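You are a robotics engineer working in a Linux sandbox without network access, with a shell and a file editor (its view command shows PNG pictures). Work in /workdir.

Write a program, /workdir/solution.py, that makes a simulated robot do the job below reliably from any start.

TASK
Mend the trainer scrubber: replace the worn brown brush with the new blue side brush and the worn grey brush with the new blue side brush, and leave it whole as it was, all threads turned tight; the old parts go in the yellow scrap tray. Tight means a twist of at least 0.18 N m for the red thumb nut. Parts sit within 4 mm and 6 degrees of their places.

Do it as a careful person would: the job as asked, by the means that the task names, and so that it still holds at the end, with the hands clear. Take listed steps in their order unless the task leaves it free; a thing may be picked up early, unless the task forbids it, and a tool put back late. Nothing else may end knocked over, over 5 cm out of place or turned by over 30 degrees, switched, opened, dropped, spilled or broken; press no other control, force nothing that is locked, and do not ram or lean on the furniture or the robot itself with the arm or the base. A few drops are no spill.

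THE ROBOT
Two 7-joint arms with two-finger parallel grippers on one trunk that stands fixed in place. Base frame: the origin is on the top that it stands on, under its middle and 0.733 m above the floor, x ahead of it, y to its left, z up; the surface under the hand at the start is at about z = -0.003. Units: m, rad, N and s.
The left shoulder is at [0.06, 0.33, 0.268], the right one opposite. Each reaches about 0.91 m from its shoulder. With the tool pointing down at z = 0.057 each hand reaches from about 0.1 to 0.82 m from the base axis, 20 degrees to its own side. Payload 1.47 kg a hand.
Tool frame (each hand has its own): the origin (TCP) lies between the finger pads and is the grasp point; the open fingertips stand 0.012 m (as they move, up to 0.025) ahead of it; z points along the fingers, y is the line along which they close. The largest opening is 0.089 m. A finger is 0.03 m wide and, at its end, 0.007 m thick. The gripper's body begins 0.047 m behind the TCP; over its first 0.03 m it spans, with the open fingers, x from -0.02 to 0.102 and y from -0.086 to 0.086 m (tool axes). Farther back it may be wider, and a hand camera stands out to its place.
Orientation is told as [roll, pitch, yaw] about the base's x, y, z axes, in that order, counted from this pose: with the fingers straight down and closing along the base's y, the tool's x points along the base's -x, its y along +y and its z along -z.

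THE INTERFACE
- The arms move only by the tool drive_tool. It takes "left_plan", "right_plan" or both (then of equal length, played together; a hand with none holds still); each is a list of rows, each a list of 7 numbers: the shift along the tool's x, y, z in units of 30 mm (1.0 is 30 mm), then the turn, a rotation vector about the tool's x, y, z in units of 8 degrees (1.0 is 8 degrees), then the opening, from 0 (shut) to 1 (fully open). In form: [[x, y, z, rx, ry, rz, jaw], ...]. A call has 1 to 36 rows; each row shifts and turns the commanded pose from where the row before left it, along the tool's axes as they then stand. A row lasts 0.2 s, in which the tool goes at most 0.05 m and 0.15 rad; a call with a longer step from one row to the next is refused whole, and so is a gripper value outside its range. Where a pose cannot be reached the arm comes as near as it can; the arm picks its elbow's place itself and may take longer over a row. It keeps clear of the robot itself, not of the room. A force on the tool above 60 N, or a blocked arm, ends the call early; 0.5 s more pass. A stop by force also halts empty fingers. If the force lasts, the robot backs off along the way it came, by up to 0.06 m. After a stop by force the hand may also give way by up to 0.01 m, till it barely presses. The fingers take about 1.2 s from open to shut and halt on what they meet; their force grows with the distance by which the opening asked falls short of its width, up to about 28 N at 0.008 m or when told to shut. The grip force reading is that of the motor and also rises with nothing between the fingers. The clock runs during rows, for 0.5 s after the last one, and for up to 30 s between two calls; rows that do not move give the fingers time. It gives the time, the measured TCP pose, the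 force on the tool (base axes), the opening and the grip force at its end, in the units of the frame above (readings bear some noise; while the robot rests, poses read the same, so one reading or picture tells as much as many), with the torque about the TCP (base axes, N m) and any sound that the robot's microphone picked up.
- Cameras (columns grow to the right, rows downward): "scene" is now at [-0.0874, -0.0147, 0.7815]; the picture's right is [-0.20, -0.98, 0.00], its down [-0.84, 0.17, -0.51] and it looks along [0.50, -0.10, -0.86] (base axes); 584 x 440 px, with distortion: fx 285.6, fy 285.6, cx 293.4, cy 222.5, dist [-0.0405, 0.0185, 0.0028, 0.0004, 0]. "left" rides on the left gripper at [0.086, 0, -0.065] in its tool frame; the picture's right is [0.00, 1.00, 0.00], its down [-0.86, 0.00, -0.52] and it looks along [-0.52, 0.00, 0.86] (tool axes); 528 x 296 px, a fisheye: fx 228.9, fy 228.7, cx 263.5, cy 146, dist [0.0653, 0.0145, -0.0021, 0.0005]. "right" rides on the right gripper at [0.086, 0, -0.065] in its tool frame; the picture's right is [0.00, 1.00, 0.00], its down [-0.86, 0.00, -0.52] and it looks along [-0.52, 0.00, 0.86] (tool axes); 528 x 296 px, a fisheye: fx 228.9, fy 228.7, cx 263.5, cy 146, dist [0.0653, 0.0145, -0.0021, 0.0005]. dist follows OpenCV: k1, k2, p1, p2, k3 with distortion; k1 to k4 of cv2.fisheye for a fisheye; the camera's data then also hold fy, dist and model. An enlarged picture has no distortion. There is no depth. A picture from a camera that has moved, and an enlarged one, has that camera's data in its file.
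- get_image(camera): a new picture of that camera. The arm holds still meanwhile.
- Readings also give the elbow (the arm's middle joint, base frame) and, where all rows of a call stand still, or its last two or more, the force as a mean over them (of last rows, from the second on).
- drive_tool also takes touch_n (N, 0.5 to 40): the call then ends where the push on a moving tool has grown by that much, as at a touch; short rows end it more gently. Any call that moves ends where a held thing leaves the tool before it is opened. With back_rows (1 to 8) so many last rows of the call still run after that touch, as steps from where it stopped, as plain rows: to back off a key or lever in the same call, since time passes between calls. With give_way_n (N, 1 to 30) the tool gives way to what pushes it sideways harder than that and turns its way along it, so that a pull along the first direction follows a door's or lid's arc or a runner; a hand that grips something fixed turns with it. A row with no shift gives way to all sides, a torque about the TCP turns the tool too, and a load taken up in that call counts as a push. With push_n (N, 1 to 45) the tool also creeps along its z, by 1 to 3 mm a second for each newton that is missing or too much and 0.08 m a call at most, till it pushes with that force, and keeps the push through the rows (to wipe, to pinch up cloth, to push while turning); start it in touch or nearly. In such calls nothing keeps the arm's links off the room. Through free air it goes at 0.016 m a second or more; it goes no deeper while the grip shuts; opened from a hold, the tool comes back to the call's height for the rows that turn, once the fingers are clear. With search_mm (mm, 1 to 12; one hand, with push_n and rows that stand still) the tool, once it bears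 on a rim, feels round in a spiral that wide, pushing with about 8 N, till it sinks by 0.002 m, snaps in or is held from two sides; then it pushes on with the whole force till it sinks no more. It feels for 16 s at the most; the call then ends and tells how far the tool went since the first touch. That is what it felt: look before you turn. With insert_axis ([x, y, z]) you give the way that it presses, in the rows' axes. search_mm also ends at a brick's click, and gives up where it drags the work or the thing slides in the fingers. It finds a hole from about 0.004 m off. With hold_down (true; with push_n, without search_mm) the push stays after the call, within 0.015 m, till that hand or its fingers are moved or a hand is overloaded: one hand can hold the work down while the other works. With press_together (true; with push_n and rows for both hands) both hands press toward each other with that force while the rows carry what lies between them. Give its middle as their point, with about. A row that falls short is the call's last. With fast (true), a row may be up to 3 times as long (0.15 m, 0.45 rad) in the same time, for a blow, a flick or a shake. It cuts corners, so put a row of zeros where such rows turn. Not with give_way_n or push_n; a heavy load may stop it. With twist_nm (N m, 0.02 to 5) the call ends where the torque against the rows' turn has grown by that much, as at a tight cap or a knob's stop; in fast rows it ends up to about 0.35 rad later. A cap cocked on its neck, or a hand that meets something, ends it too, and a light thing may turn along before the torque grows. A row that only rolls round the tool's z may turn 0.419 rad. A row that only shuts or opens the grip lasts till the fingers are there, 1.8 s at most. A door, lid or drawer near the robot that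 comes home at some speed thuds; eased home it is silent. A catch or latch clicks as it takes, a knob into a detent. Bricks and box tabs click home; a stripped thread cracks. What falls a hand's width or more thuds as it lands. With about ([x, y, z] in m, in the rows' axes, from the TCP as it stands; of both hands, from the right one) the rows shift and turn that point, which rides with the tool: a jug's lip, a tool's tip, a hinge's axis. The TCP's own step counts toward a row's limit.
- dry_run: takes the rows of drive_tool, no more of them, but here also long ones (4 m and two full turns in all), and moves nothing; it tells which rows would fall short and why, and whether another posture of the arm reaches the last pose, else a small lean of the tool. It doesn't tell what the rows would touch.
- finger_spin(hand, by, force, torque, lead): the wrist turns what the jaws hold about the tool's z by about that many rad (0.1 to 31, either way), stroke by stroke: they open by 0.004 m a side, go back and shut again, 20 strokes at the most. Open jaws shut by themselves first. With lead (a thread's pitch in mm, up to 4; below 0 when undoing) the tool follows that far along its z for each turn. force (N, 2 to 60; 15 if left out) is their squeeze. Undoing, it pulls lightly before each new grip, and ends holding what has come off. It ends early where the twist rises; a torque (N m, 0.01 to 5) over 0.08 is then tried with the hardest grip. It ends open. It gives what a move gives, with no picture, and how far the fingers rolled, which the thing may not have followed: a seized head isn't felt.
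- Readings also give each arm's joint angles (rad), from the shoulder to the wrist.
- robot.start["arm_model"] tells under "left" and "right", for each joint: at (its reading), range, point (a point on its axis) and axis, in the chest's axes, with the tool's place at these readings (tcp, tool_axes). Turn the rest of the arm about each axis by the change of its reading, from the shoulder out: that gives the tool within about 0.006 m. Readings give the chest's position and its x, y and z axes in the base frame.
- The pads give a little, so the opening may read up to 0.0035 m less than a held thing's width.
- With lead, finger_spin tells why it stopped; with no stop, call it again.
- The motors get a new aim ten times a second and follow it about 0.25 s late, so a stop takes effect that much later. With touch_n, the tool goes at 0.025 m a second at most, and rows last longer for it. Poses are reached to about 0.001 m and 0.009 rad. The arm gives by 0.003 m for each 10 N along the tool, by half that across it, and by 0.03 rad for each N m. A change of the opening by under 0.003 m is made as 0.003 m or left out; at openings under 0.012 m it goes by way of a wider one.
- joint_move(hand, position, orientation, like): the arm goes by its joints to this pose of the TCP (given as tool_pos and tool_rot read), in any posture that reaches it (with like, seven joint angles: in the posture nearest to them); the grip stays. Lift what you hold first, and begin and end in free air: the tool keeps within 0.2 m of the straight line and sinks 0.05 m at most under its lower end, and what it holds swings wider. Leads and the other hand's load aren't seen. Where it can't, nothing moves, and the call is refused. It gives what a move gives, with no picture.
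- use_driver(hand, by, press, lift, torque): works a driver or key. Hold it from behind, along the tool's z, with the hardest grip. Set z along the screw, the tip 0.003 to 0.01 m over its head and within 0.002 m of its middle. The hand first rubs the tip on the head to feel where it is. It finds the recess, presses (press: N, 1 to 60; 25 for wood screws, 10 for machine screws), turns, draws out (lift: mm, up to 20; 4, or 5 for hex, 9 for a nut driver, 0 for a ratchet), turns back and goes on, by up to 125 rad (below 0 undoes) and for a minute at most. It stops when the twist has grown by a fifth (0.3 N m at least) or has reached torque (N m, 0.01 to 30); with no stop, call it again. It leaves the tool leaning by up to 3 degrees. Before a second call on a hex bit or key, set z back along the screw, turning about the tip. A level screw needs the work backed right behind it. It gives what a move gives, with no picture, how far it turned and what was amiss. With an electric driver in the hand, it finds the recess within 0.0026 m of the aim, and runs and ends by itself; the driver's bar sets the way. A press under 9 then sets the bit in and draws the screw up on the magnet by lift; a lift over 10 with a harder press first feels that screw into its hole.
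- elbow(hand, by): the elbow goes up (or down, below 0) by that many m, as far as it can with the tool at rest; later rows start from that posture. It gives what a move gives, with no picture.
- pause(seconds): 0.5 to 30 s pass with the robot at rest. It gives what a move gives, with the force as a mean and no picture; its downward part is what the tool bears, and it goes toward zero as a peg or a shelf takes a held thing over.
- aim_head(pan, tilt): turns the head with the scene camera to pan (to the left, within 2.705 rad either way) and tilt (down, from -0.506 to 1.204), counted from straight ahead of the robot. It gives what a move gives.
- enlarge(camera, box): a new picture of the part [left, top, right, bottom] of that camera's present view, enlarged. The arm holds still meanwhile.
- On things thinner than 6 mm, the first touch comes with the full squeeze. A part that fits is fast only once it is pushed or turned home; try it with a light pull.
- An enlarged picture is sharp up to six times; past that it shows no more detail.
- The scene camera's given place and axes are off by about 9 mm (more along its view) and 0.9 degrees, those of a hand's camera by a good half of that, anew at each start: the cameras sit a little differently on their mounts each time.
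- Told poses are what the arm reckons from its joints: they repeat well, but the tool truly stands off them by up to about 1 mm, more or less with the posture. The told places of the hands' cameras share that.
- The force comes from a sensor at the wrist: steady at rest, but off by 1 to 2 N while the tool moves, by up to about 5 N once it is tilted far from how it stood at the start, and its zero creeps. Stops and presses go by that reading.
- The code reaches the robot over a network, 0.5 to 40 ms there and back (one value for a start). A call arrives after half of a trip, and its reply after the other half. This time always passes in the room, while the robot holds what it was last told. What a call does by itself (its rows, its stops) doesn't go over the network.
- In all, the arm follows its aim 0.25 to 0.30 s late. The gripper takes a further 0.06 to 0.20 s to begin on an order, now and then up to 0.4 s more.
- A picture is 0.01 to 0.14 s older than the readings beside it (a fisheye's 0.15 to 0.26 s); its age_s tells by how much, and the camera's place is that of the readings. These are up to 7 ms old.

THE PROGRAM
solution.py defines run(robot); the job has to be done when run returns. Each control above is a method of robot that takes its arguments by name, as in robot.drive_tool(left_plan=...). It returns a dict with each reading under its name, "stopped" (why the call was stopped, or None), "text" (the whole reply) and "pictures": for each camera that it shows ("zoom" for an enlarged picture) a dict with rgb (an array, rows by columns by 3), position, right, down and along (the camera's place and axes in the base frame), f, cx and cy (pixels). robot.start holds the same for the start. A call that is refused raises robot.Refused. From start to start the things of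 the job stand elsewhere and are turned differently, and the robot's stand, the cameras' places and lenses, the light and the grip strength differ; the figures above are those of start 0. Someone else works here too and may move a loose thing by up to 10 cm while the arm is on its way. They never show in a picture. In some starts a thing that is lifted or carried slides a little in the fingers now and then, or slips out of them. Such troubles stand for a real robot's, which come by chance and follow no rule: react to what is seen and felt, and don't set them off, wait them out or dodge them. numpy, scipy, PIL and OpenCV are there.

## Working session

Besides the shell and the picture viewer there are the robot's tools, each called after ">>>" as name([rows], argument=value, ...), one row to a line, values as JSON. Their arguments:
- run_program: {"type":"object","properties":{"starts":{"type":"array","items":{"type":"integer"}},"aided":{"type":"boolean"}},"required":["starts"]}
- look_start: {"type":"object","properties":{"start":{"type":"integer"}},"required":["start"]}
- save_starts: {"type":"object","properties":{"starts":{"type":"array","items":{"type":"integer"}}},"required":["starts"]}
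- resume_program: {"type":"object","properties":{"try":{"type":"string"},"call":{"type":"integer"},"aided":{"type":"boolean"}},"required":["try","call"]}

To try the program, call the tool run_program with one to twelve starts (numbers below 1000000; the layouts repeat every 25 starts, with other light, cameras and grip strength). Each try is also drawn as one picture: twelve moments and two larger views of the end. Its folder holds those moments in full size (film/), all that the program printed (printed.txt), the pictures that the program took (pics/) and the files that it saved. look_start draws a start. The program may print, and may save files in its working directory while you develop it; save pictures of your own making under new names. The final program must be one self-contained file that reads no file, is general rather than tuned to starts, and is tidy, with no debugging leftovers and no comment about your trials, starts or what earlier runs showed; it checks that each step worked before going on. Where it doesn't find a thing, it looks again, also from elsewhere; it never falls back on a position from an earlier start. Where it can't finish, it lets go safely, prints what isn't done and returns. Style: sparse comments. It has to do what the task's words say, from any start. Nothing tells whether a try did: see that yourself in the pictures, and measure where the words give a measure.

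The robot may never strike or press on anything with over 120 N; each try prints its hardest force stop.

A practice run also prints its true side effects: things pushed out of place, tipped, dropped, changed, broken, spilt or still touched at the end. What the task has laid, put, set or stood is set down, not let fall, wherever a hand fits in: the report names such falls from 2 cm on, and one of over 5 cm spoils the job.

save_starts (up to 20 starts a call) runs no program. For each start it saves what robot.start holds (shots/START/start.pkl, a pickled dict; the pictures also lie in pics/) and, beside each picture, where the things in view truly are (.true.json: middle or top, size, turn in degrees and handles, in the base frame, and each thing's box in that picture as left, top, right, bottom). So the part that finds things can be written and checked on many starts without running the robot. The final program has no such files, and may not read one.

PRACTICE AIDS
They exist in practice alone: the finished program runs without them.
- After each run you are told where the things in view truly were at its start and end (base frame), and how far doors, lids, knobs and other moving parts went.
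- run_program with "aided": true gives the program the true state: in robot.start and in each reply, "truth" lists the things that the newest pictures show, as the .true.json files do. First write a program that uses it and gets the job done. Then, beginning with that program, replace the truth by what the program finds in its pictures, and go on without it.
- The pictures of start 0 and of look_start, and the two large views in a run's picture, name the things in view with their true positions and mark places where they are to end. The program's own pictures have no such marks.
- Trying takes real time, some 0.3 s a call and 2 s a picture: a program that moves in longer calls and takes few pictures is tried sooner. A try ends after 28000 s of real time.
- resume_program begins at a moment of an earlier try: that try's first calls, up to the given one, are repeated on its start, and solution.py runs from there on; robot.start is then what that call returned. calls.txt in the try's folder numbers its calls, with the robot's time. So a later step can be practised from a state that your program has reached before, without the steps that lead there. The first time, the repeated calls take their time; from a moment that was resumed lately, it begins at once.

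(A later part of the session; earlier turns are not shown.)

View /workdir/runs/069_start321/film.png

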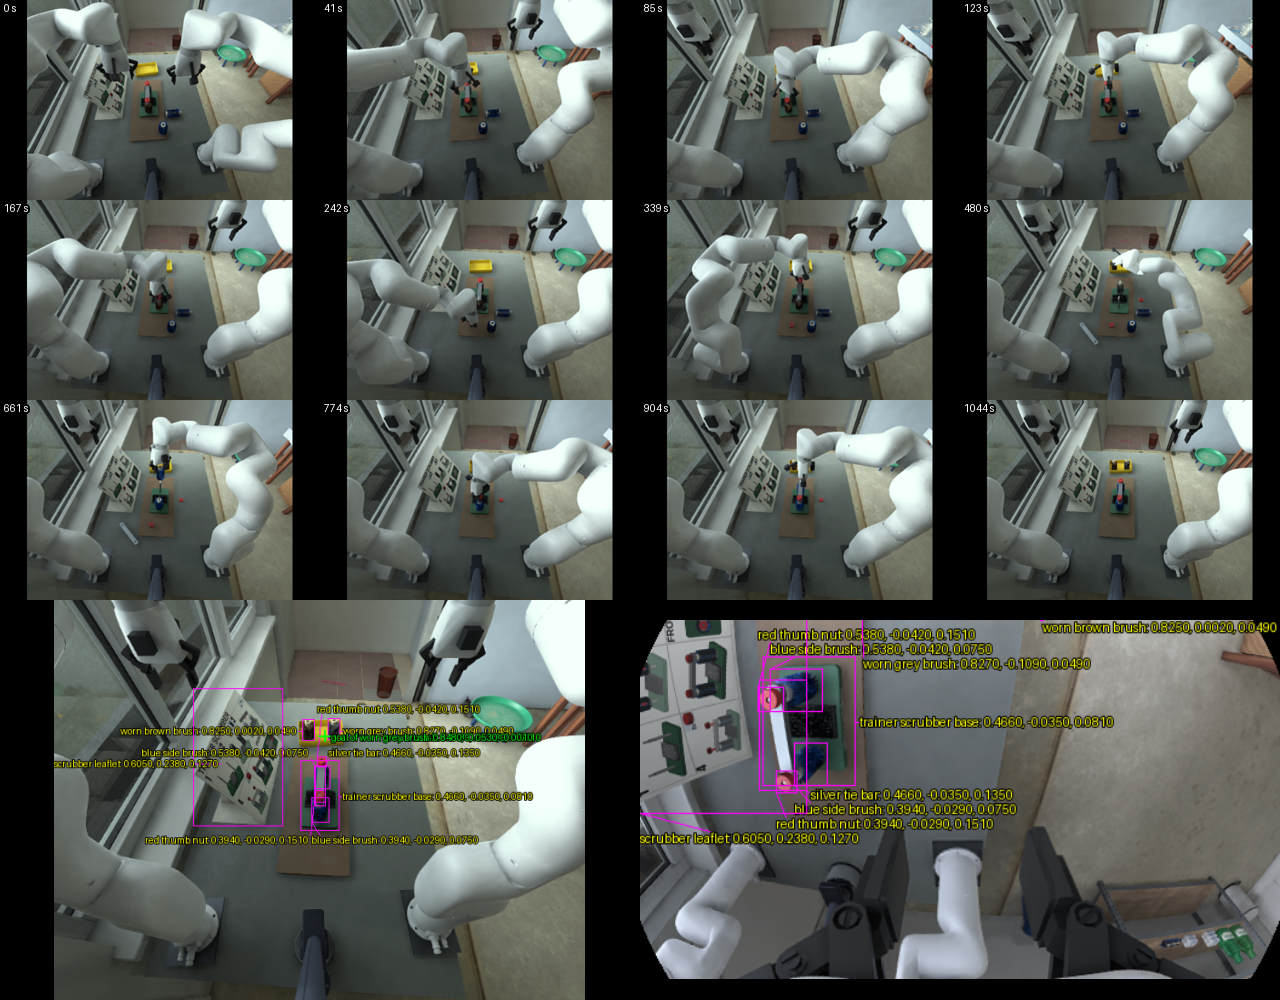

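>>> run_program(starts=[333,334,336,337,338,339,340,342,343,344,348,355])

```text
start 333: the program ran to its end; ended at 964 s after 598 calls; force stops 0; side effects: none; picture: runs/070_start333/film.png
truly, at the start (base frame, m): trainer scrubber base middle [0.303, -0.191, 0.082], turned -40.0 degrees; silver tie bar middle [0.303, -0.191, 0.136], turned -40.0 degrees; blue side brush middle [0.075, -0.09, 0.058], turned -124.0 degrees; blue side brush middle [0.158, -0.127, 0.058], turned 165.0 degrees; red thumb nut middle [0.247, -0.145, 0.153], turned -68.0 degrees; red thumb nut middle [0.358, -0.237, 0.152], turned -40.0 degrees; worn brown brush middle [0.247, -0.145, 0.076], turned -40.0 degrees; worn grey brush middle [0.358, -0.237, 0.076], turned -40.0 degrees; scrap tray top [0.627, -0.419, -0.001], turned -61.0 degrees; scrubber leaflet middle [0.545, -0.01, 0.128], turned -37.0 degrees; scrubber work board middle [0.301, -0.177, 0.001], turned -40.0 degrees; yellow scrap tray middle [0.627, -0.419, 0.015], turned -61.0 degrees
truly, at the end (base frame, m): trainer scrubber base middle [0.303, -0.19, 0.082], turned -40.0 degrees; silver tie bar middle [0.303, -0.191, 0.136], turned -40.0 degrees; blue side brush middle [0.359, -0.236, 0.076], turned -91.0 degrees; blue side brush middle [0.247, -0.145, 0.076], turned 150.0 degrees; red thumb nut middle [0.247, -0.144, 0.152], turned 87.0 degrees; red thumb nut middle [0.358, -0.236, 0.152], turned -116.0 degrees; worn brown brush middle [0.678, -0.392, 0.05], turned -81.0 degrees; worn grey brush middle [0.578, -0.445, 0.05], turned -71.0 degrees; scrap tray top [0.627, -0.419, -0.001], turned -61.0 degrees; scrubber leaflet middle [0.545, -0.01, 0.128], turned -37.0 degrees
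The scrubber is mended.

start 334: the program ran to its end; ended at 1018 s after 642 calls; force stops 0; side effects: none; picture: runs/070_start334/film.png
truly, at the start (base frame, m): trainer scrubber base middle [0.495, -0.01, 0.078], turned 179.0 degrees; silver tie bar middle [0.495, -0.01, 0.132], turned 179.0 degrees; blue side brush middle [0.743, 0.083, 0.054], turned 69.0 degrees; blue side brush middle [0.676, -0.029, 0.054], turned 156.0 degrees; red thumb nut middle [0.567, -0.012, 0.148], turned 179.0 degrees; red thumb nut middle [0.423, -0.009, 0.15], turned -49.0 degrees; worn brown brush middle [0.567, -0.012, 0.072], turned 179.0 degrees; worn grey brush middle [0.423, -0.009, 0.072], turned 179.0 degrees; scrap tray top [0.154, -0.027, -0.004], turned 178.0 degrees; scrubber leaflet middle [0.555, -0.315, 0.125], turned 176.0 degrees
truly, at the end (base frame, m): trainer scrubber base middle [0.496, -0.011, 0.078], turned 179.0 degrees; silver tie bar middle [0.496, -0.01, 0.132], turned 179.0 degrees; blue side brush middle [0.424, -0.009, 0.072], turned 132.0 degrees; blue side brush middle [0.567, -0.012, 0.072], turned 165.0 degrees; red thumb nut middle [0.568, -0.012, 0.148], turned -33.0 degrees; red thumb nut middle [0.424, -0.009, 0.148], turned 79.0 degrees; worn brown brush middle [0.154, -0.078, 0.046], turned 133.0 degrees; worn grey brush middle [0.156, 0.027, 0.046], turned 164.0 degrees; scrap tray top [0.154, -0.027, -0.004], turned 178.0 degrees; scrubber leaflet middle [0.555, -0.315, 0.125], turned 176.0 degrees
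The scrubber is mended.

start 336: the program ran to its end; ended at 930 s after 604 calls; force stops 0; side effects: none; picture: runs/070_start336/film.png
truly, at the start (base frame, m): trainer scrubber base middle [0.498, -0.042, 0.08], turned -6.0 degrees; silver tie bar middle [0.498, -0.042, 0.134], turned -6.0 degrees; blue side brush middle [0.29, -0.121, 0.056], turned -18.0 degrees; blue side brush middle [0.31, 0.034, 0.056], turned -6.0 degrees; red thumb nut middle [0.426, -0.034, 0.151], turned 35.0 degrees; red thumb nut middle [0.569, -0.05, 0.151], turned 25.0 degrees; worn brown brush middle [0.426, -0.034, 0.074], turned -6.0 degrees; worn grey brush middle [0.569, -0.05, 0.074], turned -6.0 degrees; scrap tray top [0.883, -0.068, -0.003], turned 12.0 degrees; scrubber work board middle [0.489, -0.031, -0.001], turned -6.0 degrees
truly, at the end (base frame, m): trainer scrubber base middle [0.499, -0.042, 0.08], turned -6.0 degrees; silver tie bar middle [0.498, -0.042, 0.134], turned -6.0 degrees; blue side brush middle [0.427, -0.034, 0.074], turned -10.0 degrees; blue side brush middle [0.571, -0.05, 0.074], turned -55.0 degrees; red thumb nut middle [0.427, -0.034, 0.15], turned 69.0 degrees; red thumb nut middle [0.571, -0.049, 0.15], turned 50.0 degrees; worn brown brush middle [0.851, -0.02, 0.048], turned 17.0 degrees; worn grey brush middle [0.873, -0.126, 0.048], turned 28.0 degrees; scrap tray top [0.883, -0.068, -0.003], turned 12.0 degrees; scrubber leaflet middle [0.626, 0.22, 0.126], turned -12.0 degrees
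The scrubber is mended.

start 337: the program ran to its end; ended at 1125 s after 655 calls; force stops 0; side effects: none; picture: runs/070_start337/film.png
truly, at the start (base frame, m): trainer scrubber base middle [0.282, 0.156, 0.077], turned -89.0 degrees; silver tie bar middle [0.282, 0.156, 0.131], turned -89.0 degrees; blue side brush middle [0.234, 0.35, 0.053], turned -89.0 degrees; blue side brush middle [0.369, 0.37, 0.053], turned -14.0 degrees; red thumb nut middle [0.281, 0.228, 0.147], turned -89.0 degrees; red thumb nut middle [0.283, 0.084, 0.147], turned -89.0 degrees; worn brown brush middle [0.281, 0.228, 0.071], turned -89.0 degrees; worn grey brush middle [0.283, 0.084, 0.071], turned -89.0 degrees; scrap tray top [0.328, -0.239, -0.005], turned -104.0 degrees; scrubber leaflet middle [0.562, 0.065, 0.123], turned -86.0 degrees; scrubber work board middle [0.291, 0.166, -0.003], turned -89.0 degrees
truly, at the end (base frame, m): trainer scrubber base middle [0.279, 0.156, 0.077], turned -90.0 degrees; silver tie bar middle [0.279, 0.157, 0.131], turned -90.0 degrees; blue side brush middle [0.279, 0.228, 0.071], turned -120.0 degrees; blue side brush middle [0.279, 0.084, 0.071], turned -79.0 degrees; red thumb nut middle [0.279, 0.228, 0.147], turned 156.0 degrees; red thumb nut middle [0.279, 0.084, 0.147], turned -176.0 degrees; worn brown brush middle [0.382, -0.254, 0.045], turned -114.0 degrees; worn grey brush middle [0.273, -0.226, 0.045], turned -114.0 degrees
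The scrubber is mended.

start 338: the program ran to its end; ended at 1040 s after 654 calls; force stops 0; side effects: none; picture: runs/070_start338/film.png
truly, at the start (base frame, m): trainer scrubber base middle [0.498, 0.069, 0.085], turned 7.0 degrees; silver tie bar middle [0.498, 0.069, 0.139], turned 7.0 degrees; blue side brush middle [0.291, -0.039, 0.061], turned -87.0 degrees; blue side brush middle [0.342, 0.048, 0.061], turned -102.0 degrees; red thumb nut middle [0.427, 0.061, 0.155], turned 7.0 degrees; red thumb nut middle [0.57, 0.078, 0.155], turned 7.0 degrees; worn brown brush middle [0.427, 0.061, 0.079], turned 7.0 degrees; worn grey brush middle [0.57, 0.078, 0.079], turned 7.0 degrees; scrap tray top [0.877, 0.112, 0.003], turned 18.0 degrees; scrubber leaflet middle [0.446, 0.37, 0.131], turned 7.0 degrees
truly, at the end (base frame, m): trainer scrubber base middle [0.499, 0.07, 0.085], turned 7.0 degrees; silver tie bar middle [0.499, 0.069, 0.139], turned 7.0 degrees; blue side brush middle [0.428, 0.062, 0.079], turned -70.0 degrees; blue side brush middle [0.57, 0.078, 0.079], turned 21.0 degrees; red thumb nut middle [0.427, 0.061, 0.155], turned -27.0 degrees; red thumb nut middle [0.57, 0.078, 0.155], turned -58.0 degrees; worn brown brush middle [0.862, 0.09, 0.053], turned -17.0 degrees; worn grey brush middle [0.839, 0.157, 0.053], turned -42.0 degrees; scrap tray top [0.877, 0.112, 0.003], turned 18.0 degrees; scrubber leaflet middle [0.446, 0.37, 0.131], turned 7.0 degrees
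The scrubber is mended.

start 339: the simulator could not run this start; take another

start 340: the program ran to its end; ended at 1009 s after 630 calls; force stops 0; side effects: none; picture: runs/070_start340/film.png
truly, at the start (base frame, m): trainer scrubber base middle [0.466, 0.042, 0.081], turned 5.0 degrees; silver tie bar middle [0.466, 0.042, 0.135], turned 5.0 degrees; blue side brush middle [0.229, -0.068, 0.057], turned 112.0 degrees; blue side brush middle [0.268, 0.035, 0.057], turned -75.0 degrees; red thumb nut middle [0.394, 0.037, 0.151], turned 5.0 degrees; red thumb nut middle [0.538, 0.048, 0.153], turned -118.0 degrees; worn brown brush middle [0.394, 0.037, 0.075], turned 5.0 degrees; worn grey brush middle [0.538, 0.048, 0.075], turned 5.0 degrees; scrap tray top [0.826, 0.112, -0.002], turned 19.0 degrees; scrubber leaflet middle [0.488, 0.486, 0.126], turned -2.0 degrees
truly, at the end (base frame, m): trainer scrubber base middle [0.467, 0.042, 0.081], turned 4.0 degrees; silver tie bar middle [0.467, 0.042, 0.135], turned 4.0 degrees; blue side brush middle [0.395, 0.036, 0.075], turned 136.0 degrees; blue side brush middle [0.538, 0.048, 0.075], turned -92.0 degrees; red thumb nut middle [0.395, 0.037, 0.151], turned -72.0 degrees; red thumb nut middle [0.538, 0.048, 0.151], turned 131.0 degrees; worn brown brush middle [0.843, 0.059, 0.049], turned 119.0 degrees; worn grey brush middle [0.808, 0.163, 0.049], turned -12.0 degrees; scrap tray top [0.826, 0.112, -0.002], turned 19.0 degrees; scrubber leaflet middle [0.488, 0.486, 0.126], turned -2.0 degrees
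The scrubber is mended.

start 342: the program ran to its end; ended at 1181 s after 716 calls; force stops 0; side effects: none; picture: runs/070_start342/film.png
truly, at the start (base frame, m): trainer scrubber base middle [0.312, -0.155, 0.078], turned -40.0 degrees; silver tie bar middle [0.312, -0.155, 0.132], turned -40.0 degrees; blue side brush middle [0.101, -0.037, 0.054], turned -165.0 degrees; blue side brush middle [0.177, 0.013, 0.054], turned -116.0 degrees; red thumb nut middle [0.257, -0.108, 0.149], turned 43.0 degrees; red thumb nut middle [0.367, -0.201, 0.149], turned -117.0 degrees; worn brown brush middle [0.257, -0.108, 0.072], turned -40.0 degrees; worn grey brush middle [0.367, -0.201, 0.072], turned -40.0 degrees; scrap tray top [0.625, -0.372, -0.005], turned -13.0 degrees; scrubber leaflet middle [0.523, 0.038, 0.124], turned -39.0 degrees; scrubber work board middle [0.31, -0.141, -0.003], turned -40.0 degrees
truly, at the end (base frame, m): trainer scrubber base middle [0.312, -0.155, 0.078], turned -40.0 degrees; silver tie bar middle [0.313, -0.155, 0.132], turned -40.0 degrees; blue side brush middle [0.367, -0.201, 0.072], turned -151.0 degrees; blue side brush middle [0.256, -0.108, 0.072], turned -66.0 degrees; red thumb nut middle [0.257, -0.108, 0.148], turned -177.0 degrees; red thumb nut middle [0.367, -0.201, 0.148], turned 63.0 degrees; worn brown brush middle [0.613, -0.426, 0.046], turned -102.0 degrees; worn grey brush middle [0.637, -0.32, 0.046], turned -43.0 degrees; scrap tray top [0.625, -0.372, -0.005], turned -13.0 degrees
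The scrubber is mended.

start 343: the program ran to its end; ended at 940 s after 586 calls; force stops 0; side effects: none; picture: runs/070_start343/film.png
truly, at the start (base frame, m): trainer scrubber base middle [0.465, 0.018, 0.077], turned 0.0 degrees; silver tie bar middle [0.465, 0.018, 0.131], turned 0.0 degrees; blue side brush middle [0.249, -0.122, 0.041], turned 116.0 degrees; blue side brush middle [0.468, -0.076, 0.053], turned -72.0 degrees; red thumb nut middle [0.393, 0.018, 0.147], turned 0.0 degrees; red thumb nut middle [0.537, 0.018, 0.149], turned -72.0 degrees; worn brown brush middle [0.393, 0.018, 0.071], turned 0.0 degrees; worn grey brush middle [0.537, 0.018, 0.071], turned 0.0 degrees; scrap tray top [0.835, 0.001, -0.005], turned -13.0 degrees; scrubber leaflet middle [0.55, 0.295, 0.123], turned -5.0 degrees; scrubber work board middle [0.455, 0.028, -0.003], turned 0.0 degrees
truly, at the end (base frame, m): trainer scrubber base middle [0.465, 0.018, 0.077], turned 0.0 degrees; silver tie bar middle [0.465, 0.017, 0.131], turned 0.0 degrees; blue side brush middle [0.393, 0.018, 0.071], turned 151.0 degrees; blue side brush middle [0.537, 0.018, 0.071], turned -51.0 degrees; red thumb nut middle [0.393, 0.018, 0.147], turned -88.0 degrees; red thumb nut middle [0.537, 0.018, 0.147], turned 59.0 degrees; worn brown brush middle [0.844, -0.056, 0.045], turned -14.0 degrees; worn grey brush middle [0.816, 0.067, 0.045], turned 57.0 degrees; scrap tray top [0.835, 0.001, -0.005], turned -13.0 degrees; scrubber leaflet middle [0.55, 0.295, 0.123], turned -5.0 degrees
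The scrubber is mended.

start 344: the program ran to its end; ended at 1038 s after 646 calls; force stops 0; side effects: none; picture: runs/070_start344/film.png
truly, at the start (base frame, m): trainer scrubber base middle [0.35, 0.147, 0.086], turned -92.0 degrees; silver tie bar middle [0.35, 0.147, 0.14], turned -92.0 degrees; blue side brush middle [0.288, 0.376, 0.062], turned -173.0 degrees; blue side brush middle [0.419, 0.356, 0.062], turned -20.0 degrees; red thumb nut middle [0.352, 0.219, 0.156], turned -92.0 degrees; red thumb nut middle [0.348, 0.075, 0.158], turned -102.0 degrees; worn brown brush middle [0.352, 0.219, 0.08], turned -92.0 degrees; worn grey brush middle [0.348, 0.075, 0.08], turned -92.0 degrees; scrap tray top [0.355, -0.239, 0.004], turned -88.0 degrees; scrubber work board middle [0.36, 0.157, 0.006], turned -92.0 degrees; scrubber leaflet middle [0.625, 0.187, 0.132], turned -89.0 degrees
truly, at the end (base frame, m): trainer scrubber base middle [0.35, 0.147, 0.086], turned -92.0 degrees; silver tie bar middle [0.35, 0.147, 0.14], turned -91.0 degrees; blue side brush middle [0.352, 0.219, 0.08], turned 159.0 degrees; blue side brush middle [0.348, 0.076, 0.08], turned -69.0 degrees; red thumb nut middle [0.352, 0.219, 0.156], turned -162.0 degrees; red thumb nut middle [0.348, 0.075, 0.156], turned -67.0 degrees; worn brown brush middle [0.298, -0.238, 0.054], turned -143.0 degrees; worn grey brush middle [0.409, -0.239, 0.054], turned -109.0 degrees; scrap tray top [0.355, -0.239, 0.004], turned -88.0 degrees; scrubber leaflet middle [0.625, 0.187, 0.132], turned -89.0 degrees
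The scrubber is mended.

start 348: the simulator could not run this start; take another

start 355: the program ran to its end; ended at 1142 s after 667 calls; force stops 0; side effects: none; picture: runs/070_start355/film.png
truly, at the start (base frame, m): trainer scrubber base middle [0.281, -0.183, 0.084], turned -40.0 degrees; silver tie bar middle [0.281, -0.183, 0.138], turned -40.0 degrees; blue side brush middle [-0.009, -0.189, 0.024], turned -39.0 degrees; blue side brush middle [0.411, -0.259, 0.06], turned 160.0 degrees; red thumb nut middle [0.226, -0.137, 0.156], turned -84.0 degrees; red thumb nut middle [0.337, -0.229, 0.154], turned -40.0 degrees; worn brown brush middle [0.226, -0.137, 0.078], turned -40.0 degrees; worn grey brush middle [0.337, -0.229, 0.078], turned -40.0 degrees; scrap tray top [0.559, -0.402, 0.001], turned -34.0 degrees; scrubber leaflet middle [0.533, -0.031, 0.13], turned -39.0 degrees
truly, at the end (base frame, m): trainer scrubber base middle [0.28, -0.182, 0.084], turned -40.0 degrees; silver tie bar middle [0.28, -0.183, 0.138], turned -40.0 degrees; blue side brush middle [0.336, -0.229, 0.078], turned 118.0 degrees; blue side brush middle [0.225, -0.137, 0.078], turned -160.0 degrees; red thumb nut middle [0.225, -0.137, 0.154], turned 142.0 degrees; red thumb nut middle [0.336, -0.228, 0.154], turned 159.0 degrees; worn brown brush middle [0.528, -0.447, 0.052], turned -104.0 degrees; worn grey brush middle [0.59, -0.357, 0.052], turned -65.0 degrees; scrap tray top [0.559, -0.402, 0.001], turned -34.0 degrees
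The scrubber is mended.
```

```bash
cd /workdir; cmp solution.py final_j.py && cmp solution.py runs/070_start355/solution.py && cmp solution.py runs/069_start321/solution.py && echo same; grep -n "open(\|pickle\|truth\|print(\|^import\|^from" solution.py; cat runs/069_*/printed.txt runs/070_*/printed.txt | sort | uniq -c
```

```text
same
2:import contextlib
3:import itertools
5:import cv2
6:import numpy as np
7:from scipy.optimize import least_squares
8:from scipy.spatial import ConvexHull, cKDTree
9:from scipy.spatial.distance import cdist
10:from scipy.spatial.transform import Rotation
2149:            print("The scrubber is mended.")
2151:            print(f"Stopped: {trouble}. Not done: {'; '.join(step[0] for step in steps)}.")
     20 The scrubber is mended.
```

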